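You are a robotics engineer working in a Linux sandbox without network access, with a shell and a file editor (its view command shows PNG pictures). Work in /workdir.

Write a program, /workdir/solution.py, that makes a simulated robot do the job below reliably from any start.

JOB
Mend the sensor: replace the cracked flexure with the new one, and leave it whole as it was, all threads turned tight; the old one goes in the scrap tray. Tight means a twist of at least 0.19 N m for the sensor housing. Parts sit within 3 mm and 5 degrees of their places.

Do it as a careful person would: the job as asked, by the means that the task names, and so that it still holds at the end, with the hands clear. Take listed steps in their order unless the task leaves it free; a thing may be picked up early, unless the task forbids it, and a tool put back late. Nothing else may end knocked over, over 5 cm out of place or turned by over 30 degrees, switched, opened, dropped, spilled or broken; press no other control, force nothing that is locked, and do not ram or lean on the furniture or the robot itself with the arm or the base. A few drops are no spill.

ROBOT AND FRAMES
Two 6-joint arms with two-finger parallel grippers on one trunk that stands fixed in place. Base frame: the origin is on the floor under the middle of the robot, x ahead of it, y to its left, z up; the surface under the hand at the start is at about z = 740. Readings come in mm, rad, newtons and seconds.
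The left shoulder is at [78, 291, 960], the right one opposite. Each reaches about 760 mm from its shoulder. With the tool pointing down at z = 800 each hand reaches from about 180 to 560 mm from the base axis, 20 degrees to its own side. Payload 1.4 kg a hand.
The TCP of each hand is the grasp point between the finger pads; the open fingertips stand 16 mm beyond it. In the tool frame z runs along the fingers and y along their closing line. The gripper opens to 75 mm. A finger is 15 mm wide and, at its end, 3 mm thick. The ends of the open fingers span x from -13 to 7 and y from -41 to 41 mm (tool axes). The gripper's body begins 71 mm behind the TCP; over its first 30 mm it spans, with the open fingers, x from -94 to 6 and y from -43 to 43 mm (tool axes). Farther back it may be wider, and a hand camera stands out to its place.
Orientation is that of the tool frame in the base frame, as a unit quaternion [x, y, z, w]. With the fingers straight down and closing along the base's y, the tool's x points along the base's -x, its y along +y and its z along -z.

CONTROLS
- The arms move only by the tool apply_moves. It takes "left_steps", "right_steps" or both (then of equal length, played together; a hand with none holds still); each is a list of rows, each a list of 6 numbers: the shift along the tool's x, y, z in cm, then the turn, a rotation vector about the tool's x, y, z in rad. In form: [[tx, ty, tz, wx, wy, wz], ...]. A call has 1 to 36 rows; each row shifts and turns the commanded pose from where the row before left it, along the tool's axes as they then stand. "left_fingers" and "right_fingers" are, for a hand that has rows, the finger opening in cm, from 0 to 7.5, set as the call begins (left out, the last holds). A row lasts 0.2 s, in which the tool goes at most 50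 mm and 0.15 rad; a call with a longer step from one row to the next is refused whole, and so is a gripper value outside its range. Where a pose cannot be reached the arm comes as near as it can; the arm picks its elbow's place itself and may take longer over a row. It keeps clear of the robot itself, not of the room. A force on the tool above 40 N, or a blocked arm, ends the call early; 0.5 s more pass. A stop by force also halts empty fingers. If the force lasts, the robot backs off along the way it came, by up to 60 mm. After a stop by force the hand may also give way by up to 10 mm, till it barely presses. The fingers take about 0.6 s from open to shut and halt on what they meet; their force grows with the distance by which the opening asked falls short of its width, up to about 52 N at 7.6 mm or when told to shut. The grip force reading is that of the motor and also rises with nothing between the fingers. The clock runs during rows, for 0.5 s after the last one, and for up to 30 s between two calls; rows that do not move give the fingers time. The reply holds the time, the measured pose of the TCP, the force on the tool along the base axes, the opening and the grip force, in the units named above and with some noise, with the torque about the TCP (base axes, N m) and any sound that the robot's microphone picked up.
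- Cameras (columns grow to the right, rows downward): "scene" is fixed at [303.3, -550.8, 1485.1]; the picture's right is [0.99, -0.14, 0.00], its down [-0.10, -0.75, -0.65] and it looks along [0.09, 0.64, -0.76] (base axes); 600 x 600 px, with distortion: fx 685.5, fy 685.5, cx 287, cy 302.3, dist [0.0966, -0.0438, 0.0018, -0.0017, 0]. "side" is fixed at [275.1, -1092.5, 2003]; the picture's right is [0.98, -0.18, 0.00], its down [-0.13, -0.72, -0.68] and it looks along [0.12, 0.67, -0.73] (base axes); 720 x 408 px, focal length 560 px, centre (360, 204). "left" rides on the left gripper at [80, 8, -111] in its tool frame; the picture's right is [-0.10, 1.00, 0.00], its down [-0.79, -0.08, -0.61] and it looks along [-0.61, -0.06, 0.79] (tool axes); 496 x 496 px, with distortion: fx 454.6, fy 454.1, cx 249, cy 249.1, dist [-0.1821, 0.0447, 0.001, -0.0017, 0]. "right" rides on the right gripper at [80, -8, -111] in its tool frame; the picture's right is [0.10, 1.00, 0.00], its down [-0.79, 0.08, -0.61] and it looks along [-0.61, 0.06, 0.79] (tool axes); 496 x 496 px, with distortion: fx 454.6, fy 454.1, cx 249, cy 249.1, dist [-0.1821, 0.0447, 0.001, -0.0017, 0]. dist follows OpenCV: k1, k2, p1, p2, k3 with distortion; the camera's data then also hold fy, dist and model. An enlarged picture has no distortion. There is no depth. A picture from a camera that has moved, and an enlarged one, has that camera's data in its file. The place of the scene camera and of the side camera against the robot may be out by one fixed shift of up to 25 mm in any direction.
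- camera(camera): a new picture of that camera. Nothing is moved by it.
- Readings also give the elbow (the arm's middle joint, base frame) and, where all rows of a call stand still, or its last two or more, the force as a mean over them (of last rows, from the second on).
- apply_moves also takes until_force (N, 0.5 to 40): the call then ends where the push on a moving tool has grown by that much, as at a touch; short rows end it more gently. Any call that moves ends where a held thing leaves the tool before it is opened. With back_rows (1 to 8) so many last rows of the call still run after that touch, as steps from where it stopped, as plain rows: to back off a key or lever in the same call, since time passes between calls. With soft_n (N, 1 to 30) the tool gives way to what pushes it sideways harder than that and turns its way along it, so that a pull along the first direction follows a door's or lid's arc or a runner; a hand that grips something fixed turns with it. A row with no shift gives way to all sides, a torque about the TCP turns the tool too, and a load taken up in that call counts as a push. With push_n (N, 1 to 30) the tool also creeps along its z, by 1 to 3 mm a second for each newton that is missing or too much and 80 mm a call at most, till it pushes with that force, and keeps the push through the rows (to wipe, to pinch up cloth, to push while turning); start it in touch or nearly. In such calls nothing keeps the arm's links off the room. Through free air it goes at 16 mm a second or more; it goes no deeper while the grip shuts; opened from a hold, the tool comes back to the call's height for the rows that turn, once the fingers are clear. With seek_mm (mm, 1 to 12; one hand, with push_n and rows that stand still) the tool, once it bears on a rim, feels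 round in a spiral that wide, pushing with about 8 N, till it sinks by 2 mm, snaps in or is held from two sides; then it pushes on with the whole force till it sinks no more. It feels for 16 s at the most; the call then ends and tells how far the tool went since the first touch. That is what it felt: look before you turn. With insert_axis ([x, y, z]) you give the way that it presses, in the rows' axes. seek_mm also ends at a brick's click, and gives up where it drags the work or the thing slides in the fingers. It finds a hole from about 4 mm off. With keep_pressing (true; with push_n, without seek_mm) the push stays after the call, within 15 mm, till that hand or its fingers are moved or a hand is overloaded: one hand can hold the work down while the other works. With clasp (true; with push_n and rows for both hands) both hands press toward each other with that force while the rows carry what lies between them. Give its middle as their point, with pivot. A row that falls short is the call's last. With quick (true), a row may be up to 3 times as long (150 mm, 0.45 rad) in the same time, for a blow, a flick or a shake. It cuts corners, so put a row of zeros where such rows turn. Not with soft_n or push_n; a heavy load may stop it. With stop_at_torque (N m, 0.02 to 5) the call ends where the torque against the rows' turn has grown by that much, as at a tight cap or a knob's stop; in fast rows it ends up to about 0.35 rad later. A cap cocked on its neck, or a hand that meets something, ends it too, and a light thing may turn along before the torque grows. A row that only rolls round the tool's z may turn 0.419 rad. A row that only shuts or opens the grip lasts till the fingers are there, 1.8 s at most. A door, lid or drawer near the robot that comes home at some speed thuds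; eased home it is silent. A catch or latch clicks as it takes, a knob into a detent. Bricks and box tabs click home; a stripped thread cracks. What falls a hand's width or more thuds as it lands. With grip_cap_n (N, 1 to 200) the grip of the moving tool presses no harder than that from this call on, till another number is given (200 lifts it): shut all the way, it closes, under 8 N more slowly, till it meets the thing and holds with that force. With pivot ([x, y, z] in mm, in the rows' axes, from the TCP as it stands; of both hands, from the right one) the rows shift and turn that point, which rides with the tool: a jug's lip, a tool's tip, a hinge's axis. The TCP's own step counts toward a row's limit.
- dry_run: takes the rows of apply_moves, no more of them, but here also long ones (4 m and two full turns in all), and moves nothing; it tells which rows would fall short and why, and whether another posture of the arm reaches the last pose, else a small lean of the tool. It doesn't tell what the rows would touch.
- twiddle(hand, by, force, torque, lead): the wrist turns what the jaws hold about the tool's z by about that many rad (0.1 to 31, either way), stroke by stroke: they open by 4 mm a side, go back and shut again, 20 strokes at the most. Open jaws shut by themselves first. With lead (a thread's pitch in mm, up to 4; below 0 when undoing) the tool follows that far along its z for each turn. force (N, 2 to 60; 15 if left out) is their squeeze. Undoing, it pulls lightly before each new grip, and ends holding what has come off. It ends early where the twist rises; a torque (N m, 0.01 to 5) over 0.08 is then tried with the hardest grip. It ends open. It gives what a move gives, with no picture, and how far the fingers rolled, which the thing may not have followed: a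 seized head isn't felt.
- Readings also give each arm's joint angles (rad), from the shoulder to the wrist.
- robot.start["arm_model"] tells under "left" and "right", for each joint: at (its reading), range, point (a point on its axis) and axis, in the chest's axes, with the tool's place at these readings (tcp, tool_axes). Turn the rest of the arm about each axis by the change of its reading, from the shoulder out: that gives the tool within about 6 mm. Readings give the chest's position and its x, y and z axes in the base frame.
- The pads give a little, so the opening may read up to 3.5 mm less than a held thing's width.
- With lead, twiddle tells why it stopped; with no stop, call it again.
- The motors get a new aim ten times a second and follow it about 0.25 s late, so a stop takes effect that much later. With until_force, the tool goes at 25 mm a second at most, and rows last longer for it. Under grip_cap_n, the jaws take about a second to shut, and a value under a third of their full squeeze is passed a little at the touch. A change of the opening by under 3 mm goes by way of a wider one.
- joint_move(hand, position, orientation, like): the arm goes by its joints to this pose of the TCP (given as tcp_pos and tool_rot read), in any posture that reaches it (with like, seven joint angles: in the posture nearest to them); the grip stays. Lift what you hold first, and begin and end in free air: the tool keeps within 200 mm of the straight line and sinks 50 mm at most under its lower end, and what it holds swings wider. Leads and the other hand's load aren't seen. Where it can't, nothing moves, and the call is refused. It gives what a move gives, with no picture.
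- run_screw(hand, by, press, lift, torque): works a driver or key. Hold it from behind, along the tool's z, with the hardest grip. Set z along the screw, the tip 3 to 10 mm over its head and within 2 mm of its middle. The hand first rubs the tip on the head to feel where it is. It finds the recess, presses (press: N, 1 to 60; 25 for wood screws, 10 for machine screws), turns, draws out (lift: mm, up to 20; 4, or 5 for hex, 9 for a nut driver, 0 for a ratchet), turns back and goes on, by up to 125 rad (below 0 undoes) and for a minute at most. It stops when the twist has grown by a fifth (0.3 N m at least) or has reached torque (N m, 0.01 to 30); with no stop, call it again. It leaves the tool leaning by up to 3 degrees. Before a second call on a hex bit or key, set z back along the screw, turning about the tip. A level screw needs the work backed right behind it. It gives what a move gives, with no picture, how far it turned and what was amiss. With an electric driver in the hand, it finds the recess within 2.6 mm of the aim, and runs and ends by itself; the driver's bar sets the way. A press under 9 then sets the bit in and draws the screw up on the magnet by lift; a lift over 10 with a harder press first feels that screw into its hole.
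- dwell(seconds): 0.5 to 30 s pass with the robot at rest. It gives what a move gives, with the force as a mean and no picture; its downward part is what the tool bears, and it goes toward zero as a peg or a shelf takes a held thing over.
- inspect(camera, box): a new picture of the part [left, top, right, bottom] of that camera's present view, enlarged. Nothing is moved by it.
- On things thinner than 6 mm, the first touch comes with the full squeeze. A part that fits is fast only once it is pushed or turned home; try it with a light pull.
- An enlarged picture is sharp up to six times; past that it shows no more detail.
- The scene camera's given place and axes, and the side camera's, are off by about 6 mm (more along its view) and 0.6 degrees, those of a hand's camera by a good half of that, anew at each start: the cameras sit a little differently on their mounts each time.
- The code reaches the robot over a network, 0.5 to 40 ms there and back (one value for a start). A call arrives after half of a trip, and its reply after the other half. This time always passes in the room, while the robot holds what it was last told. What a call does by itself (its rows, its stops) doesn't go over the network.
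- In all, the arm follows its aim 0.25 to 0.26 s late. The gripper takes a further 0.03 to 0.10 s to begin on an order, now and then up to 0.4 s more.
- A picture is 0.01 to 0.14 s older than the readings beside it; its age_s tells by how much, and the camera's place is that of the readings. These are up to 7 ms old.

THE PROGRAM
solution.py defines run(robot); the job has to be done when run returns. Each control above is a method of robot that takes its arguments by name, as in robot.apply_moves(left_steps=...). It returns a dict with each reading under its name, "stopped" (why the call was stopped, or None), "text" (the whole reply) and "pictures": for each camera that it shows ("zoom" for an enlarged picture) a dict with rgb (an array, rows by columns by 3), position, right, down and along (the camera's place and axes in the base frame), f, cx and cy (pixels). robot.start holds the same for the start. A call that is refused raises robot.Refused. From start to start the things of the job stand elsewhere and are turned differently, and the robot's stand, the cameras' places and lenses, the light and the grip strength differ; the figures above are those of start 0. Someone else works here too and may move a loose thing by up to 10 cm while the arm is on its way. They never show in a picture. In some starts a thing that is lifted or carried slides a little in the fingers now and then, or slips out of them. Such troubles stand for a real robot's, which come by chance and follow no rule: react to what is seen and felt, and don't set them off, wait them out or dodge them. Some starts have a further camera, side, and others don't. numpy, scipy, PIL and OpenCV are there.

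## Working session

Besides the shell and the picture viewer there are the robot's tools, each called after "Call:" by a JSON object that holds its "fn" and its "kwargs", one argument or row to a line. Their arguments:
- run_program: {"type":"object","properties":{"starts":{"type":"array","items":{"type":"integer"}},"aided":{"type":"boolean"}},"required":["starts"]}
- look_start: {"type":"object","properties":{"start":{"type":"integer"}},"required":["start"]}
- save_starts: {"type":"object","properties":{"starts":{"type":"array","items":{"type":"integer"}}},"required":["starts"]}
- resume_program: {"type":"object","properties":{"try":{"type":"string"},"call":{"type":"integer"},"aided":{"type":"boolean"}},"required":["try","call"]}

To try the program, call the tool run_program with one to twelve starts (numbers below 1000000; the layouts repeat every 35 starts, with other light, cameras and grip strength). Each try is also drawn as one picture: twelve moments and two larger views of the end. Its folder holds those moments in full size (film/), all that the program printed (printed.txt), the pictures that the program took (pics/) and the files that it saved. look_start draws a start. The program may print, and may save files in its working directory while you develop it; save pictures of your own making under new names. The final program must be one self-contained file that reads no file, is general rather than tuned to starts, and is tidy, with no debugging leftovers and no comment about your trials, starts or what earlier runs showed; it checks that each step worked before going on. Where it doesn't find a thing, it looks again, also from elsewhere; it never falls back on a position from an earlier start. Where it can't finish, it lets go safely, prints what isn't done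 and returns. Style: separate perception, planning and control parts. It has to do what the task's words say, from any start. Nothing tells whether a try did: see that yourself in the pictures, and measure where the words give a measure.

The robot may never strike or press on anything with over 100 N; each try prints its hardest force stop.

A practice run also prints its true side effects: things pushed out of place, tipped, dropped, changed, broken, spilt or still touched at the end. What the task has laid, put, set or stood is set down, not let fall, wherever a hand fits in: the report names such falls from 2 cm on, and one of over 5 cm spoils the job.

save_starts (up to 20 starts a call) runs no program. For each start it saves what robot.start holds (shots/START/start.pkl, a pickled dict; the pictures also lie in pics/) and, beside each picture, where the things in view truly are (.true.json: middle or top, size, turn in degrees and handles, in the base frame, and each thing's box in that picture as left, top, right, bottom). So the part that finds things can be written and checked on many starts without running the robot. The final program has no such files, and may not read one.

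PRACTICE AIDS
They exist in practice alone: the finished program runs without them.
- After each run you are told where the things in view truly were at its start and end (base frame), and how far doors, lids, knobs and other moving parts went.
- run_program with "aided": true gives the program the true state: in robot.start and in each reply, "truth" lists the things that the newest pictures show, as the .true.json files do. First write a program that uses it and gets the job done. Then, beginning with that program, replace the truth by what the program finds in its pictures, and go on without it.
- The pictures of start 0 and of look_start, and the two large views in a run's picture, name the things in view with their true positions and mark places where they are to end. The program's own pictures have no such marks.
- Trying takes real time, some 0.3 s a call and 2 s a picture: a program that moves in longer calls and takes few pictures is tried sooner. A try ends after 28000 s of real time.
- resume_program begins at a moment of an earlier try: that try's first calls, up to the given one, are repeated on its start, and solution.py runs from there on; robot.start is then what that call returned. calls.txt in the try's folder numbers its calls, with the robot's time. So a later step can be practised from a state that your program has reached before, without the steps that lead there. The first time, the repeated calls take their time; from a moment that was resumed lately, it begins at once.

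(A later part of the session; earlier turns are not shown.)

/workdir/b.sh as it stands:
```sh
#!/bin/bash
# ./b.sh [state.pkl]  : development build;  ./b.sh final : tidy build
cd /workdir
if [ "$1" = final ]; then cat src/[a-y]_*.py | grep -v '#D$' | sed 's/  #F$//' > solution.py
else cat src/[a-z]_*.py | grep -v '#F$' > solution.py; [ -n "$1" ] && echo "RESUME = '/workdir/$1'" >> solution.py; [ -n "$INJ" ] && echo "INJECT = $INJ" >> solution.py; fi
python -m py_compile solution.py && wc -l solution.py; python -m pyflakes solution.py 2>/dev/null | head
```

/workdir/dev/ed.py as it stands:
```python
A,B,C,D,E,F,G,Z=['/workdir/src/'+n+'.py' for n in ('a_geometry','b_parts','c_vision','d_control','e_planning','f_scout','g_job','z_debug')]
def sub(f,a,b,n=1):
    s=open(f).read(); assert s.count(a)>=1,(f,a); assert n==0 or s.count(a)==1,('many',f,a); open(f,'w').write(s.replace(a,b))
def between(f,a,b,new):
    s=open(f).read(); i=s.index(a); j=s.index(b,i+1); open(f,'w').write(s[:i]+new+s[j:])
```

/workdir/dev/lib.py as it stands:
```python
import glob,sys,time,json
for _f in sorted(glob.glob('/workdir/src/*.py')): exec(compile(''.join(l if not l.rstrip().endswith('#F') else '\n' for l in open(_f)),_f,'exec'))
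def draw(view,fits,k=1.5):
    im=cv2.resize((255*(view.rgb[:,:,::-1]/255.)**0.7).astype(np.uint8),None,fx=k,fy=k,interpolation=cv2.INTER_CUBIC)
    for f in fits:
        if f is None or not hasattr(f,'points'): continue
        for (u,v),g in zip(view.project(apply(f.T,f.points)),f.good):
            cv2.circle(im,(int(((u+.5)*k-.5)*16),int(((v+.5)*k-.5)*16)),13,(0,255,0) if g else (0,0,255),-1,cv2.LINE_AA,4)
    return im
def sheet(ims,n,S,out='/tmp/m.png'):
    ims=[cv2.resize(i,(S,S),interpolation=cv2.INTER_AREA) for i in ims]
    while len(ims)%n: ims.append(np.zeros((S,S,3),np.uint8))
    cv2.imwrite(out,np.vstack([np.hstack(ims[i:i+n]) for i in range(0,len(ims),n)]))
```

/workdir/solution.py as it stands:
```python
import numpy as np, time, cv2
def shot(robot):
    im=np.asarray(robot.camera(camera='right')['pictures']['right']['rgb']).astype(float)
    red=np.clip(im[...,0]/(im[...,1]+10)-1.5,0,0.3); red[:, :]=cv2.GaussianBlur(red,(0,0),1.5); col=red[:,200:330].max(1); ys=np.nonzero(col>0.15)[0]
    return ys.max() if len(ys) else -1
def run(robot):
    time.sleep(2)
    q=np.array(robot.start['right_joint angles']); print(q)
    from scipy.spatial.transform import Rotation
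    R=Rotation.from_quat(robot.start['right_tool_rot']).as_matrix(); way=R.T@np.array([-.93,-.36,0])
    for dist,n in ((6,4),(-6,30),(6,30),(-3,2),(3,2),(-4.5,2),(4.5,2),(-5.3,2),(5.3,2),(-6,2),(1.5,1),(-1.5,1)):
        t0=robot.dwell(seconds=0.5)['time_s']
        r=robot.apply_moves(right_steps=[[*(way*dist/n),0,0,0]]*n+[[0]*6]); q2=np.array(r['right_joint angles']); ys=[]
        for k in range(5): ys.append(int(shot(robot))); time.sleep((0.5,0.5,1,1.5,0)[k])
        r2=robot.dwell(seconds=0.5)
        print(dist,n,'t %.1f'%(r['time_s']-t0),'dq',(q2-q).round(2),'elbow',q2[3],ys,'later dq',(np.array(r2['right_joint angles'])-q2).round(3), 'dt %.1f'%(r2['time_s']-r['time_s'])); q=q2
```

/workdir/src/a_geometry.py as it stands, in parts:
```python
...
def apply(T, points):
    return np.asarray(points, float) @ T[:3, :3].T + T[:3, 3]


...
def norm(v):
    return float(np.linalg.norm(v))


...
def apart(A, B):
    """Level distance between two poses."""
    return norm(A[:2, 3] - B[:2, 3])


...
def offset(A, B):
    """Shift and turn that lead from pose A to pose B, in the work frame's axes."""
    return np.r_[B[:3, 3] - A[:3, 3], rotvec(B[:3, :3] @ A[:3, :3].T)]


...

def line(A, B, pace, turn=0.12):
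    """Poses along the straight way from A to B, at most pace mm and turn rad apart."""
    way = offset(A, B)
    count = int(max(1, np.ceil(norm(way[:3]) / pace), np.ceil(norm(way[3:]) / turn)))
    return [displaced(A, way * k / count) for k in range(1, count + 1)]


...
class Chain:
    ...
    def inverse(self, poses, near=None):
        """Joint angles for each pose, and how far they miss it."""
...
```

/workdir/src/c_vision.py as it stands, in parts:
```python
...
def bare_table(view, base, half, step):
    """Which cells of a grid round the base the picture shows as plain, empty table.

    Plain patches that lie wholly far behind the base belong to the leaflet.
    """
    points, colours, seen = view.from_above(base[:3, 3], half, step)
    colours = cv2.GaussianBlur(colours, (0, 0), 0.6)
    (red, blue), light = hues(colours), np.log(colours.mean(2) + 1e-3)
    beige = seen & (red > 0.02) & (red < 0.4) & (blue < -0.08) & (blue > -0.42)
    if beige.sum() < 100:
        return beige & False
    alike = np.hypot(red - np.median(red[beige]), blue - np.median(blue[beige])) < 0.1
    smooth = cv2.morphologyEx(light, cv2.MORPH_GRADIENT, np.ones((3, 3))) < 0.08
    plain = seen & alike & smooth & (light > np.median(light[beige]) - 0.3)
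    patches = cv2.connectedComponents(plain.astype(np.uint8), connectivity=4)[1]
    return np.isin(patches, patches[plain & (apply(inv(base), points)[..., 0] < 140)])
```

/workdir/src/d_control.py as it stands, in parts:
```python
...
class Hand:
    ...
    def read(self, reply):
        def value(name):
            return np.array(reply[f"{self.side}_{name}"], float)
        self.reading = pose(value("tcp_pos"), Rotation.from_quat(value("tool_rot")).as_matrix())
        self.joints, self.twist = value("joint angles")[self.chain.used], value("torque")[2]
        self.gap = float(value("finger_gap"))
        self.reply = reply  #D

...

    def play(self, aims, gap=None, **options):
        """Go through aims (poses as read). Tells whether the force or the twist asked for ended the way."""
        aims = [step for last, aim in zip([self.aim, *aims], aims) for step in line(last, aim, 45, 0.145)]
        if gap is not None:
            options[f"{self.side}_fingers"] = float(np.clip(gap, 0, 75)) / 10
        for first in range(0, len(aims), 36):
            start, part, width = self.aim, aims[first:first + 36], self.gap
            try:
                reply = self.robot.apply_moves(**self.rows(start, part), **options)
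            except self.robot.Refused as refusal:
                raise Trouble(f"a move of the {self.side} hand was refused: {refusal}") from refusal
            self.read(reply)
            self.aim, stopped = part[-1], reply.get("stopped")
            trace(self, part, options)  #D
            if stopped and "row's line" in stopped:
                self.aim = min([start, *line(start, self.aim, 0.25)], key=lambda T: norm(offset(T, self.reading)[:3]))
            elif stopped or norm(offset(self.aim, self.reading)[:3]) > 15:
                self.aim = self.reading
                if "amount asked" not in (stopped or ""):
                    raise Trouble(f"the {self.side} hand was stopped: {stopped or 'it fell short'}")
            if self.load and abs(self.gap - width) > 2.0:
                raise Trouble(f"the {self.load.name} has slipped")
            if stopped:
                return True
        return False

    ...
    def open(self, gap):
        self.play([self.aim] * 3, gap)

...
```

Call:
{"fn": "resume_program", "kwargs": {
  "try": "028_start59",
  "call": 39
}}

```text
start 59: the program ran to its end; ended at 157 s after 96 calls; force stops 0; side effects: none; picture: runs/033_start59/film.png
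truly, at the start (base frame, mm): new flexure middle [426.0, -96.0, 746.0], turned -109.0 degrees; stylus middle [541.0, -202.0, 821.0], turned -135.0 degrees; sensor housing middle [541.0, -202.0, 793.0], turned -135.0 degrees; scrap tray top [669.0, -66.0, 744.0], turned -163.0 degrees; spacer middle [209.0, -442.0, 761.0], turned -135.0 degrees; long lens middle [322.0, -548.0, 774.0], turned -135.0 degrees; lens cap middle [264.0, -493.0, 752.0], turned -135.0 degrees; knurled nut middle [170.0, -403.0, 754.0], turned -135.0 degrees; grey projector board middle [262.0, -431.0, 748.0], turned -135.0 degrees; ring light middle [317.0, -433.0, 752.0], turned -135.0 degrees; camera head base middle [74.0, -598.0, 772.0], turned -135.0 degrees; diffuser ring middle [254.0, -371.0, 751.0], turned -135.0 degrees; camera middle [377.0, -493.0, 766.0], turned -135.0 degrees; face plate middle [177.0, -700.0, 760.0], turned -135.0 degrees; face plate rest middle [177.0, -700.0, 748.0], turned -135.0 degrees; pattern projector middle [201.0, -308.0, 771.0], turned -135.0 degrees
truly, at the end (base frame, mm): new flexure middle [426.0, -96.0, 746.0], turned -109.0 degrees; stylus middle [540.0, -202.0, 822.0], turned -135.0 degrees; sensor housing middle [541.0, -202.0, 793.0], turned -135.0 degrees; scrap tray top [669.0, -66.0, 744.0], turned -163.0 degrees; scrap tray middle [669.0, -66.0, 752.0], turned -163.0 degrees; green spares board middle [396.0, -290.0, 758.0], turned -135.0 degrees; force sensor leaflet middle [732.0, -379.0, 873.0], turned -133.0 degrees; ring light middle [317.0, -433.0, 752.0], turned -135.0 degrees; diffuser ring middle [254.0, -371.0, 751.0], turned -135.0 degrees; camera middle [377.0, -493.0, 766.0], turned -135.0 degrees
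[ 0.318  1.285  0.     0.407  1.058  1.525 -0.136]
6 4 t 1.5 dq [-0.   -0.44  0.    0.82 -0.55 -0.   -0.04] elbow 1.23 [279, 284, 275, 261, 261] later dq [-0.002  0.008  0.     0.007  0.124  0.     0.03 ] dt 4.9
-6 30 t 6.8 dq [ 0.    0.39  0.   -0.71  0.48  0.    0.04] elbow 0.522 [249, 249, 249, 249, 249] later dq [0.    0.    0.    0.002 0.    0.    0.   ] dt 4.7
6 30 t 6.7 dq [-0.   -0.37  0.    0.71 -0.34  0.   -0.  ] elbow 1.232 [274, 274, 274, 274, 274] later dq [0.    0.    0.    0.    0.    0.    0.001] dt 4.8
-3 2 t 1.2 dq [ 0.    0.13  0.   -0.26  0.12  0.    0.  ] elbow 0.97 [251, 250, 250, 250, 250] later dq [0.    0.002 0.    0.    0.    0.    0.   ] dt 4.8
3 2 t 1.2 dq [-0.   -0.13  0.    0.26 -0.12  0.    0.  ] elbow 1.232 [273, 272, 272, 272, 272] later dq [0. 0. 0. 0. 0. 0. 0.] dt 4.8
-4.5 2 t 1.1 dq [ 0.    0.24  0.   -0.48  0.23  0.    0.  ] elbow 0.754 [229, 243, 243, 243, 244] later dq [0.    0.    0.    0.007 0.    0.002 0.   ] dt 4.8
4.5 2 t 1.1 dq [-0.   -0.25  0.    0.49 -0.24 -0.   -0.  ] elbow 1.246 [279, 270, 270, 270, 269] later dq [ 0.     0.     0.    -0.007  0.003  0.001  0.   ] dt 4.8
-5.3 2 t 1.2 dq [ 0.    0.32  0.   -0.61  0.31  0.    0.  ] elbow 0.634 [204, 239, 251, 251, 251] later dq [ 0.001 -0.001  0.     0.007 -0.009  0.     0.   ] dt 4.8
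5.3 2 t 1.1 dq [-0.   -0.32  0.    0.6  -0.35 -0.   -0.01] elbow 1.237 [282, 266, 262, 262, 262] later dq [ 0.     0.     0.    -0.001  0.042  0.     0.   ] dt 4.8
-6 2 t 1.1 dq [ 0.    0.4   0.   -0.75  0.43  0.    0.01] elbow 0.487 [194, 154, 192, 251, 251] later dq [ 0.    -0.011  0.     0.005 -0.016  0.     0.   ] dt 4.8
1.5 1 t 1.0 dq [ 0.   -0.17  0.    0.3  -0.19  0.    0.  ] elbow 0.789 [290, 280, 240, 239, 240] later dq [ 0.     0.005  0.    -0.002  0.012  0.002  0.   ] dt 4.8
-1.5 1 t 0.9 dq [ 0.    0.17  0.   -0.3   0.19  0.    0.  ] elbow 0.485 [205, 199, 244, 251, 251] later dq [ 0.    -0.009  0.     0.007 -0.012  0.     0.   ] dt 4.8
```

```bash
cd /workdir; cat > /tmp/e.py <<'EOF'
exec(open('/workdir/dev/ed.py').read())
sub(A,'''def line(A, B, pace, turn=0.12):
    """Poses along the straight way from A to B, at most pace mm and turn rad apart."""
    way = offset(A, B)
    count = int(max(1, np.ceil(norm(way[:3]) / pace), np.ceil(norm(way[3:]) / turn)))''',
'''def line(A, B, pace, turn=0.12, least=1):
    """Poses along the straight way from A to B: at least so many, and at most pace mm and turn rad apart."""
    way = offset(A, B)
    count = int(np.ceil(max(1, least, norm(way[:3]) / pace, norm(way[3:]) / turn)))''')
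sub(D,'''    def play(self, aims, gap=None, **options):''','''    def paced(self, aims):
        """The aims, filled in so that no row is too long. A nearly straight elbow swings unless it turns slowly."""
        ends = np.array([self.aim, *aims])
        elbow = self.chain.inverse(ends)[0][:, 2]
        counts = np.abs(np.diff(elbow)) / np.maximum(0.025, 0.25 * (np.minimum(elbow[:-1], elbow[1:]) - 0.45))
        return [step for A, B, count in zip(ends, ends[1:], counts) for step in line(A, B, 45, 0.145, count)]

    def play(self, aims, gap=None, **options):''')
sub(D,'''        aims = [step for last, aim in zip([self.aim, *aims], aims) for step in line(last, aim, 45, 0.145)]
''','''        aims = self.paced(aims)
''')
sub(C,'''    Plain patches that lie wholly far behind the base belong to the leaflet.''','''    Plain patches that lie wholly far from the base belong to the leaflet, the floor or the wall.''')
sub(C,'''    return np.isin(patches, patches[plain & (apply(inv(base), points)[..., 0] < 140)])''',
'''    near = (np.abs(apply(inv(base), points)[..., :2]) < (140, 300)).all(-1)
    return np.isin(patches, patches[plain & near])''')
EOF
python /tmp/e.py; ./b.sh; cat dev/bare.py; python dev/bare.py 028_start24 028_start59 028_start33 028_start22 2>&1 | tail -3
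```

```text
2410 solution.py
exec(open('/workdir/dev/lib.py').read())
def note(*a): pass
ims=[]
for d in sys.argv[1:]:
    sts=sorted(int(os.path.basename(f)[:-4]) for f in glob.glob(d+'/states/*.pkl'))
    job=restore(None,f'{d}/states/{sts[min(6,len(sts)-1)]}.pkl'); b=job.bench; old=b.bare.copy(); b.bare[:]=False
    for f in sorted(glob.glob(d+'/views/*_sight.pkl')):
        if int(os.path.basename(f)[:4])>sts[min(6,len(sts)-1)]: break
        v,m=kept(f); b.bare|=bare_table(v,b.base,Bench.HALF,Bench.STEP)
    im=np.dstack([b.bare*255,b.bare*255,old*255]).astype(np.uint8)[::-1,::-1].copy(); cv2.putText(im,d[-7:],(5,160),0,0.5,(0,255,0)); ims.append(im)
sheet(ims,4,338)
    job=restore(None,f'{d}/states/{sts[min(6,len(sts)-1)]}.pkl'); b=job.bench; old=b.bare.copy(); b.bare[:]=False
                                   ~~~^^^^^^^^^^^^^^^^^^^
IndexError: list index out of range
```

```bash
cd /workdir; python dev/bare.py runs/028_start24 runs/028_start59 runs/028_start33 runs/028_start22 2>&1 | tail -3
```

```text
(no output)
```

View /tmp/m.png

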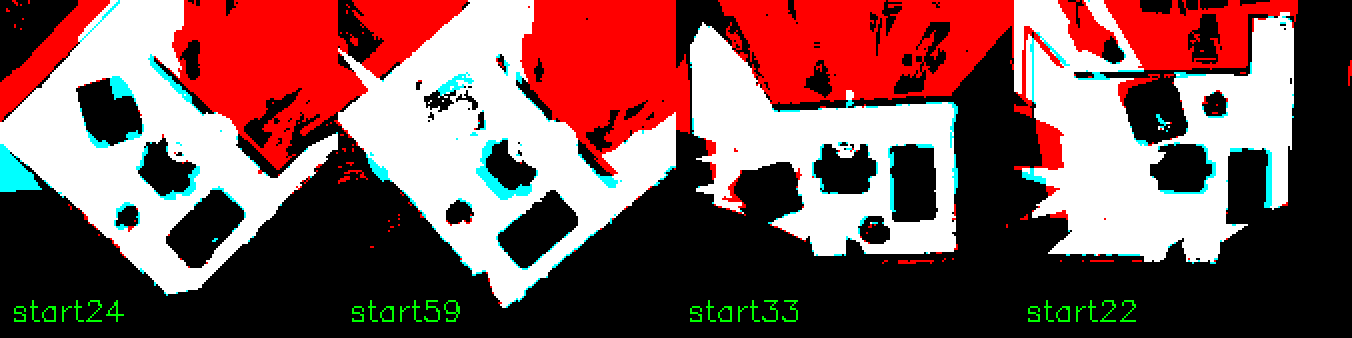

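Call:
{"fn": "run_program", "kwargs": {
  "starts": [24,59,94,22,57,92,33,68,27,62,34,129],
  "aided": true
}}

```text
start 24: the program ran to its end; ended at 552 s after 335 calls; force stops 0; side effects: none; picture: runs/034_start24/film.png
truly, at the start (base frame, mm): new flexure middle [426.0, -96.0, 746.0], turned -109.0 degrees; stylus middle [541.0, -202.0, 821.0], turned -135.0 degrees; sensor housing middle [541.0, -202.0, 793.0], turned -135.0 degrees; scrap tray top [669.0, -66.0, 744.0], turned -163.0 degrees; green spares board middle [396.0, -290.0, 758.0], turned -135.0 degrees; pattern projector middle [201.0, -308.0, 771.0], turned -135.0 degrees; diffuser ring middle [254.0, -371.0, 751.0], turned -135.0 degrees; ring light middle [317.0, -433.0, 752.0], turned -135.0 degrees; grey projector board middle [262.0, -431.0, 748.0], turned -135.0 degrees; spacer middle [209.0, -442.0, 761.0], turned -135.0 degrees; knurled nut middle [170.0, -403.0, 754.0], turned -135.0 degrees; camera middle [377.0, -493.0, 766.0], turned -135.0 degrees; lens cap middle [264.0, -493.0, 752.0], turned -135.0 degrees; long lens middle [322.0, -548.0, 774.0], turned -135.0 degrees
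truly, at the end (base frame, mm): new flexure middle [541.0, -202.0, 778.0], turned -135.0 degrees; stylus middle [542.0, -202.0, 821.0], turned -96.0 degrees; sensor housing middle [541.0, -202.0, 793.0], turned -174.0 degrees; cracked flexure middle [653.0, -72.0, 750.0], turned -80.0 degrees; scrap tray top [668.0, -66.0, 744.0], turned -163.0 degrees; pattern projector middle [201.0, -308.0, 771.0], turned -135.0 degrees; diffuser ring middle [254.0, -371.0, 751.0], turned -135.0 degrees; green spares board middle [396.0, -290.0, 758.0], turned -135.0 degrees; ring light middle [317.0, -433.0, 752.0], turned -135.0 degrees; spacer middle [209.0, -442.0, 761.0], turned -135.0 degrees; grey projector board middle [262.0, -431.0, 748.0], turned -135.0 degrees; knurled nut middle [170.0, -403.0, 754.0], turned -135.0 degrees; camera middle [377.0, -493.0, 766.0], turned -135.0 degrees; lens cap middle [264.0, -493.0, 752.0], turned -135.0 degrees; long lens middle [322.0, -548.0, 774.0], turned -135.0 degrees
The sensor is mended and the cracked flexure lies in the scrap tray.

start 59: the program ran to its end; ended at 558 s after 337 calls; force stops 0; side effects: none; picture: runs/034_start59/film.png
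truly, at the start (base frame, mm): new flexure middle [426.0, -96.0, 746.0], turned -109.0 degrees; stylus middle [541.0, -202.0, 821.0], turned -135.0 degrees; sensor housing middle [541.0, -202.0, 793.0], turned -135.0 degrees; scrap tray top [669.0, -66.0, 744.0], turned -163.0 degrees; spacer middle [209.0, -442.0, 761.0], turned -135.0 degrees; long lens middle [322.0, -548.0, 774.0], turned -135.0 degrees; lens cap middle [264.0, -493.0, 752.0], turned -135.0 degrees; knurled nut middle [170.0, -403.0, 754.0], turned -135.0 degrees; grey projector board middle [262.0, -431.0, 748.0], turned -135.0 degrees; ring light middle [317.0, -433.0, 752.0], turned -135.0 degrees; camera head base middle [74.0, -598.0, 772.0], turned -135.0 degrees; diffuser ring middle [254.0, -371.0, 751.0], turned -135.0 degrees; camera middle [377.0, -493.0, 766.0], turned -135.0 degrees; face plate middle [177.0, -700.0, 760.0], turned -135.0 degrees; face plate rest middle [177.0, -700.0, 748.0], turned -135.0 degrees; pattern projector middle [201.0, -308.0, 771.0], turned -135.0 degrees
truly, at the end (base frame, mm): new flexure middle [540.0, -202.0, 778.0], turned -135.0 degrees; stylus middle [542.0, -202.0, 822.0], turned -106.0 degrees; sensor housing middle [541.0, -202.0, 793.0], turned -121.0 degrees; cracked flexure middle [656.0, -71.0, 750.0], turned -66.0 degrees; scrap tray top [669.0, -66.0, 744.0], turned -163.0 degrees; pattern projector middle [201.0, -308.0, 771.0], turned -135.0 degrees; diffuser ring middle [254.0, -371.0, 751.0], turned -135.0 degrees; green spares board middle [396.0, -290.0, 758.0], turned -135.0 degrees; ring light middle [317.0, -433.0, 752.0], turned -135.0 degrees; grey projector board middle [262.0, -431.0, 748.0], turned -135.0 degrees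; camera middle [377.0, -493.0, 766.0], turned -135.0 degrees; lens cap middle [264.0, -493.0, 752.0], turned -135.0 degrees; long lens middle [322.0, -548.0, 774.0], turned -135.0 degrees
The sensor is mended and the cracked flexure lies in the scrap tray.

start 94: the program ran to its end; ended at 545 s after 330 calls; force stops 0; side effects: none; picture: runs/034_start94/film.png
truly, at the start (base frame, mm): new flexure middle [426.0, -96.0, 746.0], turned -109.0 degrees; stylus middle [541.0, -202.0, 821.0], turned -135.0 degrees; sensor housing middle [541.0, -202.0, 793.0], turned -135.0 degrees; scrap tray top [669.0, -66.0, 744.0], turned -163.0 degrees; pattern projector middle [201.0, -308.0, 771.0], turned -135.0 degrees; diffuser ring middle [254.0, -371.0, 751.0], turned -135.0 degrees; green spares board middle [396.0, -290.0, 758.0], turned -135.0 degrees; ring light middle [317.0, -433.0, 752.0], turned -135.0 degrees; knurled nut middle [170.0, -403.0, 754.0], turned -135.0 degrees; grey projector board middle [262.0, -431.0, 748.0], turned -135.0 degrees; camera middle [377.0, -493.0, 766.0], turned -135.0 degrees
truly, at the end (base frame, mm): new flexure middle [540.0, -202.0, 778.0], turned -135.0 degrees; stylus middle [542.0, -202.0, 822.0], turned -105.0 degrees; sensor housing middle [541.0, -202.0, 793.0], turned -118.0 degrees; cracked flexure middle [653.0, -70.0, 750.0], turned -79.0 degrees; scrap tray top [669.0, -66.0, 744.0], turned -163.0 degrees; pattern projector middle [201.0, -308.0, 771.0], turned -135.0 degrees; diffuser ring middle [254.0, -371.0, 751.0], turned -135.0 degrees; green spares board middle [396.0, -290.0, 758.0], turned -135.0 degrees; ring light middle [317.0, -433.0, 752.0], turned -135.0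 degrees; grey projector board middle [262.0, -431.0, 748.0], turned -135.0 degrees; knurled nut middle [170.0, -403.0, 754.0], turned -135.0 degrees; camera middle [377.0, -493.0, 766.0], turned -135.0 degrees
The sensor is mended and the cracked flexure lies in the scrap tray.

start 22: the program ran to its end; ended at 510 s after 297 calls; force stops 0; side effects: none; picture: runs/034_start22/film.png
truly, at the start (base frame, mm): new flexure middle [535.0, -91.0, 746.0], turned -99.0 degrees; stylus middle [375.0, -10.0, 821.0], turned -90.0 degrees; sensor housing middle [375.0, -10.0, 793.0], turned -90.0 degrees; scrap tray top [506.0, 54.0, 744.0], turned -72.0 degrees; green spares board middle [335.0, -175.0, 758.0], turned -90.0 degrees; pattern projector middle [210.0, -325.0, 771.0], turned -90.0 degrees; diffuser ring middle [292.0, -332.0, 751.0], turned -90.0 degrees; ring light middle [380.0, -332.0, 752.0], turned -90.0 degrees; camera middle [465.0, -332.0, 766.0], turned -90.0 degrees; grey projector board middle [340.0, -370.0, 748.0], turned -90.0 degrees; marker ball middle [200.0, -390.0, 761.0], turned -90.0 degrees; spacer middle [310.0, -415.0, 761.0], turned -90.0 degrees; scrap tray middle [506.0, 54.0, 752.0], turned -72.0 degrees; knurled nut middle [255.0, -415.0, 754.0], turned -90.0 degrees; lens cap middle [385.0, -412.0, 752.0], turned -90.0 degrees; long lens middle [465.0, -410.0, 774.0], turned -90.0 degrees
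truly, at the end (base frame, mm): new flexure middle [375.0, -10.0, 778.0], turned -90.0 degrees; stylus middle [376.0, -10.0, 821.0], turned -90.0 degrees; sensor housing middle [375.0, -10.0, 793.0], turned -26.0 degrees; cracked flexure middle [504.0, 53.0, 750.0], turned -103.0 degrees; scrap tray top [507.0, 55.0, 744.0], turned -72.0 degrees; ring light middle [380.0, -332.0, 752.0], turned -90.0 degrees; diffuser ring middle [292.0, -332.0, 751.0], turned -90.0 degrees; spacer middle [310.0, -415.0, 761.0], turned -90.0 degrees; pattern projector middle [210.0, -325.0, 771.0], turned -90.0 degrees; camera middle [465.0, -332.0, 766.0], turned -90.0 degrees; long lens middle [465.0, -410.0, 774.0], turned -90.0 degrees; grey projector board middle [340.0, -370.0, 748.0], turned -90.0 degrees; lens cap middle [385.0, -412.0, 752.0], turned -90.0 degrees; knurled nut middle [255.0, -415.0, 754.0], turned -90.0 degrees; marker ball middle [200.0, -390.0, 761.0], turned -90.0 degrees; green spares board middle [335.0, -175.0, 758.0], turned -90.0 degrees
The sensor is mended and the cracked flexure lies in the scrap tray.

start 57: the program ran to its end; ended at 520 s after 301 calls; force stops 0; side effects: none; picture: runs/034_start57/film.png
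truly, at the start (base frame, mm): new flexure middle [535.0, -91.0, 746.0], turned -99.0 degrees; stylus middle [375.0, -10.0, 821.0], turned -90.0 degrees; sensor housing middle [375.0, -10.0, 793.0], turned -90.0 degrees; scrap tray top [506.0, 54.0, 744.0], turned -72.0 degrees; green spares board middle [335.0, -175.0, 758.0], turned -90.0 degrees; pattern projector middle [210.0, -325.0, 771.0], turned -90.0 degrees; diffuser ring middle [292.0, -332.0, 751.0], turned -90.0 degrees; scrap tray middle [506.0, 54.0, 752.0], turned -72.0 degrees; ring light middle [380.0, -332.0, 752.0], turned -90.0 degrees; grey projector board middle [340.0, -370.0, 748.0], turned -90.0 degrees; camera middle [465.0, -332.0, 766.0], turned -90.0 degrees; lens cap middle [385.0, -412.0, 752.0], turned -90.0 degrees; long lens middle [465.0, -410.0, 774.0], turned -90.0 degrees
truly, at the end (base frame, mm): new flexure middle [375.0, -10.0, 778.0], turned -90.0 degrees; stylus middle [376.0, -10.0, 821.0], turned -90.0 degrees; sensor housing middle [375.0, -10.0, 793.0], turned 6.0 degrees; cracked flexure middle [507.0, 54.0, 750.0], turned -103.0 degrees; scrap tray top [507.0, 55.0, 744.0], turned -72.0 degrees; ring light middle [380.0, -332.0, 752.0], turned -90.0 degrees; diffuser ring middle [292.0, -332.0, 751.0], turned -90.0 degrees; camera middle [465.0, -332.0, 766.0], turned -90.0 degrees; pattern projector middle [210.0, -325.0, 771.0], turned -90.0 degrees; long lens middle [465.0, -410.0, 774.0], turned -90.0 degrees; grey projector board middle [340.0, -370.0, 748.0], turned -90.0 degrees; lens cap middle [385.0, -412.0, 752.0], turned -90.0 degrees; green spares board middle [335.0, -175.0, 758.0], turned -90.0 degrees
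The sensor is mended and the cracked flexure lies in the scrap tray.

start 92: the program ran to its end; ended at 501 s after 291 calls; force stops 0; side effects: none; picture: runs/034_start92/film.png
truly, at the start (base frame, mm): new flexure middle [535.0, -92.0, 746.0], turned -99.0 degrees; stylus middle [375.0, -10.0, 821.0], turned -90.0 degrees; sensor housing middle [375.0, -10.0, 793.0], turned -90.0 degrees; scrap tray top [506.0, 54.0, 744.0], turned -72.0 degrees; green spares board middle [335.0, -175.0, 758.0], turned -90.0 degrees; pattern projector middle [210.0, -325.0, 771.0], turned -90.0 degrees; diffuser ring middle [292.0, -332.0, 751.0], turned -90.0 degrees; ring light middle [380.0, -332.0, 752.0], turned -90.0 degrees; scrap tray middle [506.0, 54.0, 752.0], turned -72.0 degrees; marker ball middle [200.0, -390.0, 761.0], turned -90.0 degrees; grey projector board middle [340.0, -370.0, 748.0], turned -90.0 degrees; camera middle [465.0, -332.0, 766.0], turned -90.0 degrees; spacer middle [310.0, -415.0, 761.0], turned -90.0 degrees; knurled nut middle [255.0, -415.0, 754.0], turned -90.0 degrees
truly, at the end (base frame, mm): new flexure middle [375.0, -10.0, 778.0], turned -91.0 degrees; stylus middle [376.0, -10.0, 821.0], turned -90.0 degrees; sensor housing middle [375.0, -10.0, 793.0], turned 38.0 degrees; scrap tray top [507.0, 54.0, 744.0], turned -72.0 degrees; ring light middle [380.0, -332.0, 752.0], turned -90.0 degrees; diffuser ring middle [292.0, -332.0, 751.0], turned -90.0 degrees; spacer middle [310.0, -415.0, 761.0], turned -90.0 degrees; pattern projector middle [210.0, -325.0, 771.0], turned -90.0 degrees; grey projector board middle [340.0, -370.0, 748.0], turned -90.0 degrees; green spares board middle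 [335.0, -175.0, 758.0], turned -90.0 degrees; knurled nut middle [255.0, -415.0, 754.0], turned -90.0 degrees; marker ball middle [200.0, -390.0, 761.0], turned -90.0 degrees
The sensor is mended and the cracked flexure lies in the scrap tray.

start 33: the program ran to its end; ended at 544 s after 307 calls; force stops 0; side effects: none; picture: runs/034_start33/film.png
truly, at the start (base frame, mm): new flexure middle [226.0, -25.0, 746.0], turned 19.0 degrees; stylus middle [375.0, 40.0, 821.0], turned -90.0 degrees; sensor housing middle [375.0, 40.0, 793.0], turned -90.0 degrees; scrap tray top [324.0, 220.0, 744.0], turned -73.0 degrees; ring light middle [380.0, -282.0, 752.0], turned -90.0 degrees; camera middle [465.0, -282.0, 766.0], turned -90.0 degrees; long lens middle [465.0, -360.0, 774.0], turned -90.0 degrees; lens cap middle [385.0, -362.0, 752.0], turned -90.0 degrees; grey projector board middle [340.0, -320.0, 748.0], turned -90.0 degrees; spacer middle [310.0, -365.0, 761.0], turned -90.0 degrees; diffuser ring middle [292.0, -282.0, 751.0], turned -90.0 degrees; knurled nut middle [255.0, -365.0, 754.0], turned -90.0 degrees; pattern projector middle [210.0, -275.0, 771.0], turned -90.0 degrees; green spares board middle [335.0, -125.0, 758.0], turned -90.0 degrees; marker ball middle [200.0, -340.0, 761.0], turned -90.0 degrees; scrap tray middle [324.0, 220.0, 752.0], turned -73.0 degrees
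truly, at the end (base frame, mm): new flexure middle [375.0, 40.0, 778.0], turned 91.0 degrees; stylus middle [375.0, 39.0, 821.0], turned -121.0 degrees; sensor housing middle [375.0, 40.0, 793.0], turned -7.0 degrees; cracked flexure middle [326.0, 223.0, 750.0], turned 118.0 degrees; scrap tray top [324.0, 220.0, 744.0], turned -73.0 degrees; spacer middle [310.0, -365.0, 761.0], turned -90.0 degrees; diffuser ring middle [292.0, -282.0, 751.0], turned -90.0 degrees; ring light middle [380.0, -282.0, 752.0], turned -90.0 degrees; long lens middle [465.0, -360.0, 774.0], turned -90.0 degrees; lens cap middle [385.0, -362.0, 752.0], turned -90.0 degrees; pattern projector middle [210.0, -275.0, 771.0], turned -90.0 degrees; grey projector board middle [340.0, -320.0, 748.0], turned -90.0 degrees; knurled nut middle [255.0, -365.0, 754.0], turned -90.0 degrees; marker ball middle [200.0, -340.0, 761.0], turned -90.0 degrees; camera middle [465.0, -282.0, 766.0], turned -90.0 degrees; scrap tray middle [324.0, 220.0, 752.0], turned -73.0 degrees
The sensor is mended and the cracked flexure lies in the scrap tray.

start 68: the program crashed; ended at 353 s after 215 calls; force stops 0; side effects: none; picture: runs/034_start68/film.png
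truly, at the start (base frame, mm): new flexure middle [226.0, -25.0, 746.0], turned 19.0 degrees; stylus middle [375.0, 40.0, 821.0], turned -90.0 degrees; sensor housing middle [375.0, 40.0, 793.0], turned -90.0 degrees; scrap tray top [324.0, 220.0, 744.0], turned -73.0 degrees; ring light middle [380.0, -282.0, 752.0], turned -90.0 degrees; camera middle [465.0, -282.0, 766.0], turned -90.0 degrees; long lens middle [465.0, -360.0, 774.0], turned -90.0 degrees; lens cap middle [385.0, -362.0, 752.0], turned -90.0 degrees; grey projector board middle [340.0, -320.0, 748.0], turned -90.0 degrees; spacer middle [310.0, -365.0, 761.0], turned -90.0 degrees; diffuser ring middle [292.0, -282.0, 751.0], turned -90.0 degrees; knurled nut middle [255.0, -365.0, 754.0], turned -90.0 degrees; pattern projector middle [210.0, -275.0, 771.0], turned -90.0 degrees; green spares board middle [335.0, -125.0, 758.0], turned -90.0 degrees; marker ball middle [200.0, -340.0, 761.0], turned -90.0 degrees; scrap tray middle [324.0, 220.0, 752.0], turned -73.0 degrees
truly, at the end (base frame, mm): new flexure middle [375.0, 40.0, 778.0], turned 89.0 degrees; pressure ring middle [375.0, 40.0, 811.0], turned -91.0 degrees; stylus middle [379.0, -125.0, 791.0], turned -120.0 degrees; sensor housing middle [218.0, 163.0, 769.0], turned 9.0 degrees; cracked flexure middle [328.0, 222.0, 750.0], turned -33.0 degrees; scrap tray top [324.0, 220.0, 744.0], turned -73.0 degrees; scrap tray middle [324.0, 220.0, 752.0], turned -73.0 degrees; green spares board middle [335.0, -125.0, 758.0], turned -90.0 degrees; spacer middle [310.0, -365.0, 761.0], turned -90.0 degrees; diffuser ring middle [292.0, -282.0, 751.0], turned -90.0 degrees; ring light middle [380.0, -282.0, 752.0], turned -90.0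 degrees; long lens middle [465.0, -360.0, 774.0], turned -90.0 degrees; lens cap middle [385.0, -362.0, 752.0], turned -90.0 degrees; pattern projector middle [210.0, -275.0, 771.0], turned -90.0 degrees; grey projector board middle [340.0, -320.0, 748.0], turned -90.0 degrees; knurled nut middle [255.0, -365.0, 754.0], turned -90.0 degrees
n_path("solution.py")["run"](Robot())
  File "solution.py", line 2323, in run
    job.work()
    ~~~~~~~~^^
  File "solution.py", line 2298, in work
    if not self.step():
           ~~~~~~~~~^^
  File "solution.py", line 2228, in step
    self.search()
    ~~~~~~~~~~~^^
  File "solution.py", line 1850, in search
    self.follow_clues(swing, 0.42)
    ~~~~~~~~~~~~~~~~~^^^^^^^^^^^^^
  File "solution.py", line 1841, in follow_clues
    self.confirm(thing, clues[0][1], swing)
    ~~~~~~~~~~~~^^^^^^^^^^^^^^^^^^^^^^^^^^^
  File "solution.py", line 1812, in confirm
    view = self.look_at(T[:3, 3], 210 if is_pile else 270, swing)
  File "solution.py", line 1768, in look_at
    return self.look_from(hand, target, distance, swing, pitch)
           ~~~~~~~~~~~~~~^^^^^^^^^^^^^^^^^^^^^^^^^^^^^^^^^^^^^^
  File "solution.py", line 1760, in look_from
    self.gather(hand, view)
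    ~~~~~~~~~~~^^^^^^^^^^^^
  File "solution.py", line 1790, in gather
    fits = [*self.at_hints(view, thing), find_pile(view.without(self.hulls(thing)), thing, middle, 260)]
                                         ~~~~~~~~~^^^^^^^^^^^^^^^^^^^^^^^^^^^^^^^^^^^^^^^^^^^^^^^^^^^^^
  File "solution.py", line 958, in find_pile
    return right_way_up(view, pile, ranked(view, pile.foot, fits)[0]) if fits else None
                                    ~~~~~~^^^^^^^^^^^^^^^^^^^^^^^
  File "solution.py", line 932, in ranked
    return sorted(fits, key=lambda fit: -fit.merit * likeness(view, part, fit.T) ** 4)
  File "solution.py", line 932, in <lambda>
    return sorted(fits, key=lambda fit: -fit.merit * likeness(view, part, fit.T) ** 4)
                                                     ~~~~~~~~^^^^^^^^^^^^^^^^^^^
  File "solution.py", line 782, in likeness
    return 0.5 + (share(skin(part, eye)) - share(outside[in_sight(outside, eye, [solid], 1.0, np.inf)])) / 2
                  ~~~~~^^^^^^^^^^^^^^^^^
  File "solution.py", line 777, in share
    return striking(view, view.sample(uv[None])[0], part.colour)[view.shows(uv)].sum() / max(view.shows(uv).sum(), 4)
                          ~~~~~~~~~~~^^^^^^^^^^
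  File "solution.py", line 516, in sample
    return cv2.remap(self.image, uv[..., 0], uv[..., 1], cv2.INTER_LINEAR, borderMode=cv2.BORDER_REPLICATE)
           ~~~~~~~~~^^^^^^^^^^^^^^^^^^^^^^^^^^^^^^^^^^^^^^^^^^^^^^^^^^^^^^^^^^^^^^^^^^^^^^^^^^^^^^^^^^^^^^^
cv2.error: OpenCV(4.12.0) /io/opencv/modules/imgproc/src/imgwarp.cpp:1703: error: (-215:Assertion failed) !_map1.empty() in function 'remap'

start 27: the program ran to its end; ended at 747 s after 470 calls; force stops 0; side effects: none; picture: runs/034_start27/film.png
truly, at the start (base frame, mm): new flexure middle [384.0, -185.0, 752.0], turned -10.0 degrees; stylus middle [375.0, -10.0, 821.0], turned -90.0 degrees; sensor housing middle [375.0, -10.0, 793.0], turned -90.0 degrees; scrap tray top [432.0, 189.0, 744.0], turned -118.0 degrees; green spares board middle [308.0, -168.0, 758.0], turned -111.0 degrees; pattern projector middle [210.0, -325.0, 771.0], turned -90.0 degrees; diffuser ring middle [292.0, -332.0, 751.0], turned -90.0 degrees; ring light middle [380.0, -332.0, 752.0], turned -90.0 degrees; scrap tray middle [432.0, 189.0, 752.0], turned -118.0 degrees; grey projector board middle [340.0, -370.0, 748.0], turned -90.0 degrees; camera middle [465.0, -332.0, 766.0], turned -90.0 degrees; marker ball middle [200.0, -390.0, 761.0], turned -90.0 degrees; spacer middle [310.0, -415.0, 761.0], turned -90.0 degrees; knurled nut middle [255.0, -415.0, 754.0], turned -90.0 degrees; lens cap middle [385.0, -412.0, 752.0], turned -90.0 degrees; long lens middle [465.0, -410.0, 774.0], turned -90.0 degrees
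truly, at the end (base frame, mm): new flexure middle [375.0, -9.0, 778.0], turned -90.0 degrees; stylus middle [376.0, -10.0, 822.0], turned -59.0 degrees; sensor housing middle [375.0, -10.0, 793.0], turned -42.0 degrees; cracked flexure middle [436.0, 191.0, 750.0], turned -79.0 degrees; scrap tray top [432.0, 195.0, 744.0], turned -119.0 degrees; ring light middle [380.0, -332.0, 752.0], turned -90.0 degrees; diffuser ring middle [292.0, -332.0, 751.0], turned -90.0 degrees; pattern projector middle [210.0, -325.0, 771.0], turned -90.0 degrees; spacer middle [310.0, -415.0, 761.0], turned -90.0 degrees; camera middle [465.0, -332.0, 766.0], turned -90.0 degrees; grey projector board middle [340.0, -370.0, 748.0], turned -90.0 degrees; long lens middle [465.0, -410.0, 774.0], turned -90.0 degrees; lens cap middle [385.0, -412.0, 752.0], turned -90.0 degrees; knurled nut middle [255.0, -415.0, 754.0], turned -90.0 degrees; marker ball middle [200.0, -390.0, 761.0], turned -90.0 degrees; green spares board middle [308.0, -168.0, 758.0], turned -111.0 degrees
Trying again: not found: spares.
Trying again: the right hand was stopped: stopped in row 9 (right hand): the held thing left the tool; the commanded pose is now the measured one.
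The sensor is mended and the cracked flexure lies in the scrap tray.

start 62: the program ran to its end; ended at 577 s after 346 calls; force stops 0; side effects: none; picture: runs/034_start62/film.png
truly, at the start (base frame, mm): new flexure middle [384.0, -185.0, 752.0], turned -10.0 degrees; stylus middle [375.0, -10.0, 821.0], turned -90.0 degrees; sensor housing middle [375.0, -10.0, 793.0], turned -90.0 degrees; scrap tray top [432.0, 189.0, 744.0], turned -118.0 degrees; green spares board middle [308.0, -168.0, 758.0], turned -111.0 degrees; scrap tray middle [432.0, 189.0, 752.0], turned -118.0 degrees; pattern projector middle [210.0, -325.0, 771.0], turned -90.0 degrees; diffuser ring middle [292.0, -332.0, 751.0], turned -90.0 degrees; ring light middle [380.0, -332.0, 752.0], turned -90.0 degrees; marker ball middle [200.0, -390.0, 761.0], turned -90.0 degrees; grey projector board middle [340.0, -370.0, 748.0], turned -90.0 degrees; camera middle [465.0, -332.0, 766.0], turned -90.0 degrees; spacer middle [310.0, -415.0, 761.0], turned -90.0 degrees; knurled nut middle [255.0, -415.0, 754.0], turned -90.0 degrees; lens cap middle [385.0, -412.0, 752.0], turned -90.0 degrees; force sensor leaflet middle [658.0, 113.0, 873.0], turned -100.0 degrees
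truly, at the end (base frame, mm): new flexure middle [375.0, -10.0, 778.0], turned 90.0 degrees; stylus middle [376.0, -10.0, 821.0], turned -50.0 degrees; sensor housing middle [375.0, -10.0, 793.0], turned 35.0 degrees; cracked flexure middle [434.0, 190.0, 750.0], turned -88.0 degrees; scrap tray top [432.0, 189.0, 744.0], turned -118.0 degrees; ring light middle [380.0, -332.0, 752.0], turned -90.0 degrees; diffuser ring middle [292.0, -332.0, 751.0], turned -90.0 degrees; pattern projector middle [210.0, -325.0, 771.0], turned -90.0 degrees; spacer middle [310.0, -415.0, 761.0], turned -90.0 degrees; camera middle [465.0, -332.0, 766.0], turned -90.0 degrees; grey projector board middle [340.0, -370.0, 748.0], turned -90.0 degrees; long lens middle [465.0, -410.0, 774.0], turned -90.0 degrees; lens cap middle [385.0, -412.0, 752.0], turned -90.0 degrees; knurled nut middle [255.0, -415.0, 754.0], turned -90.0 degrees; marker ball middle [200.0, -390.0, 761.0], turned -90.0 degrees; green spares board middle [308.0, -168.0, 758.0], turned -111.0 degrees
The sensor is mended and the cracked flexure lies in the scrap tray.

start 34: the program ran to its end; ended at 644 s after 382 calls; force stops 0; side effects: none; picture: runs/034_start34/film.png
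truly, at the start (base frame, mm): new flexure middle [453.0, -187.0, 752.0], turned 39.0 degrees; stylus middle [425.0, -10.0, 821.0], turned -90.0 degrees; sensor housing middle [425.0, -10.0, 793.0], turned -90.0 degrees; scrap tray top [445.0, 186.0, 744.0], turned -74.0 degrees; scrap tray middle [445.0, 186.0, 752.0], turned -74.0 degrees; green spares board middle [374.0, -201.0, 758.0], turned -93.0 degrees; pattern projector middle [260.0, -325.0, 771.0], turned -90.0 degrees; diffuser ring middle [342.0, -332.0, 751.0], turned -90.0 degrees; marker ball middle [250.0, -390.0, 761.0], turned -90.0 degrees; ring light middle [430.0, -332.0, 752.0], turned -90.0 degrees; grey projector board middle [390.0, -370.0, 748.0], turned -90.0 degrees; camera middle [515.0, -332.0, 766.0], turned -90.0 degrees; force sensor leaflet middle [699.0, 89.0, 873.0], turned -97.0 degrees
truly, at the end (base frame, mm): stylus middle [426.0, -9.0, 821.0], turned -71.0 degrees; sensor housing middle [425.0, -10.0, 793.0], turned 36.0 degrees; cracked flexure middle [446.0, 187.0, 750.0], turned -114.0 degrees; scrap tray top [445.0, 186.0, 744.0], turned -74.0 degrees; pattern projector middle [260.0, -325.0, 771.0], turned -90.0 degrees; diffuser ring middle [342.0, -332.0, 751.0], turned -90.0 degrees; marker ball middle [250.0, -390.0, 761.0], turned -90.0 degrees; ring light middle [430.0, -332.0, 752.0], turned -90.0 degrees; grey projector board middle [390.0, -370.0, 748.0], turned -90.0 degrees; green spares board middle [374.0, -201.0, 758.0], turned -93.0 degrees; camera middle [515.0, -332.0, 766.0], turned -90.0 degrees; long lens middle [515.0, -410.0, 774.0], turned -90.0 degrees; scrap tray middle [445.0, 186.0, 752.0], turned -74.0 degrees
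The sensor is mended and the cracked flexure lies in the scrap tray.

start 129: the program ran to its end; ended at 531 s after 324 calls; force stops 0; side effects: none; picture: runs/034_start129/film.png
truly, at the start (base frame, mm): new flexure middle [426.0, -96.0, 746.0], turned -109.0 degrees; stylus middle [541.0, -202.0, 821.0], turned -135.0 degrees; sensor housing middle [541.0, -202.0, 793.0], turned -135.0 degrees; scrap tray top [669.0, -66.0, 744.0], turned -163.0 degrees; pattern projector middle [202.0, -308.0, 771.0], turned -135.0 degrees; diffuser ring middle [255.0, -371.0, 751.0], turned -135.0 degrees; green spares board middle [396.0, -290.0, 758.0], turned -135.0 degrees; knurled nut middle [170.0, -403.0, 754.0], turned -135.0 degrees; ring light middle [317.0, -433.0, 752.0], turned -135.0 degrees; spacer middle [209.0, -442.0, 761.0], turned -135.0 degrees; grey projector board middle [262.0, -431.0, 748.0], turned -135.0 degrees; lens cap middle [264.0, -493.0, 752.0], turned -135.0 degrees; camera middle [377.0, -493.0, 766.0], turned -135.0 degrees
truly, at the end (base frame, mm): new flexure middle [541.0, -202.0, 778.0], turned -135.0 degrees; stylus middle [542.0, -201.0, 821.0], turned -116.0 degrees; sensor housing middle [541.0, -202.0, 793.0], turned -158.0 degrees; cracked flexure middle [653.0, -73.0, 750.0], turned -80.0 degrees; scrap tray top [669.0, -66.0, 744.0], turned -163.0 degrees; pattern projector middle [202.0, -308.0, 771.0], turned -135.0 degrees; diffuser ring middle [255.0, -371.0, 751.0], turned -135.0 degrees; green spares board middle [396.0, -290.0, 758.0], turned -135.0 degrees; ring light middle [317.0, -433.0, 752.0], turned -135.0 degrees; spacer middle [209.0, -442.0, 761.0], turned -135.0 degrees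; grey projector board middle [262.0, -431.0, 748.0], turned -135.0 degrees; knurled nut middle [170.0, -403.0, 754.0], turned -135.0 degrees; camera middle [377.0, -493.0, 766.0], turned -135.0 degrees; lens cap middle [264.0, -493.0, 752.0], turned -135.0 degrees
Trying again: the housing lies otherwise than was thought.
The sensor is mended and the cracked flexure lies in the scrap tray.
```

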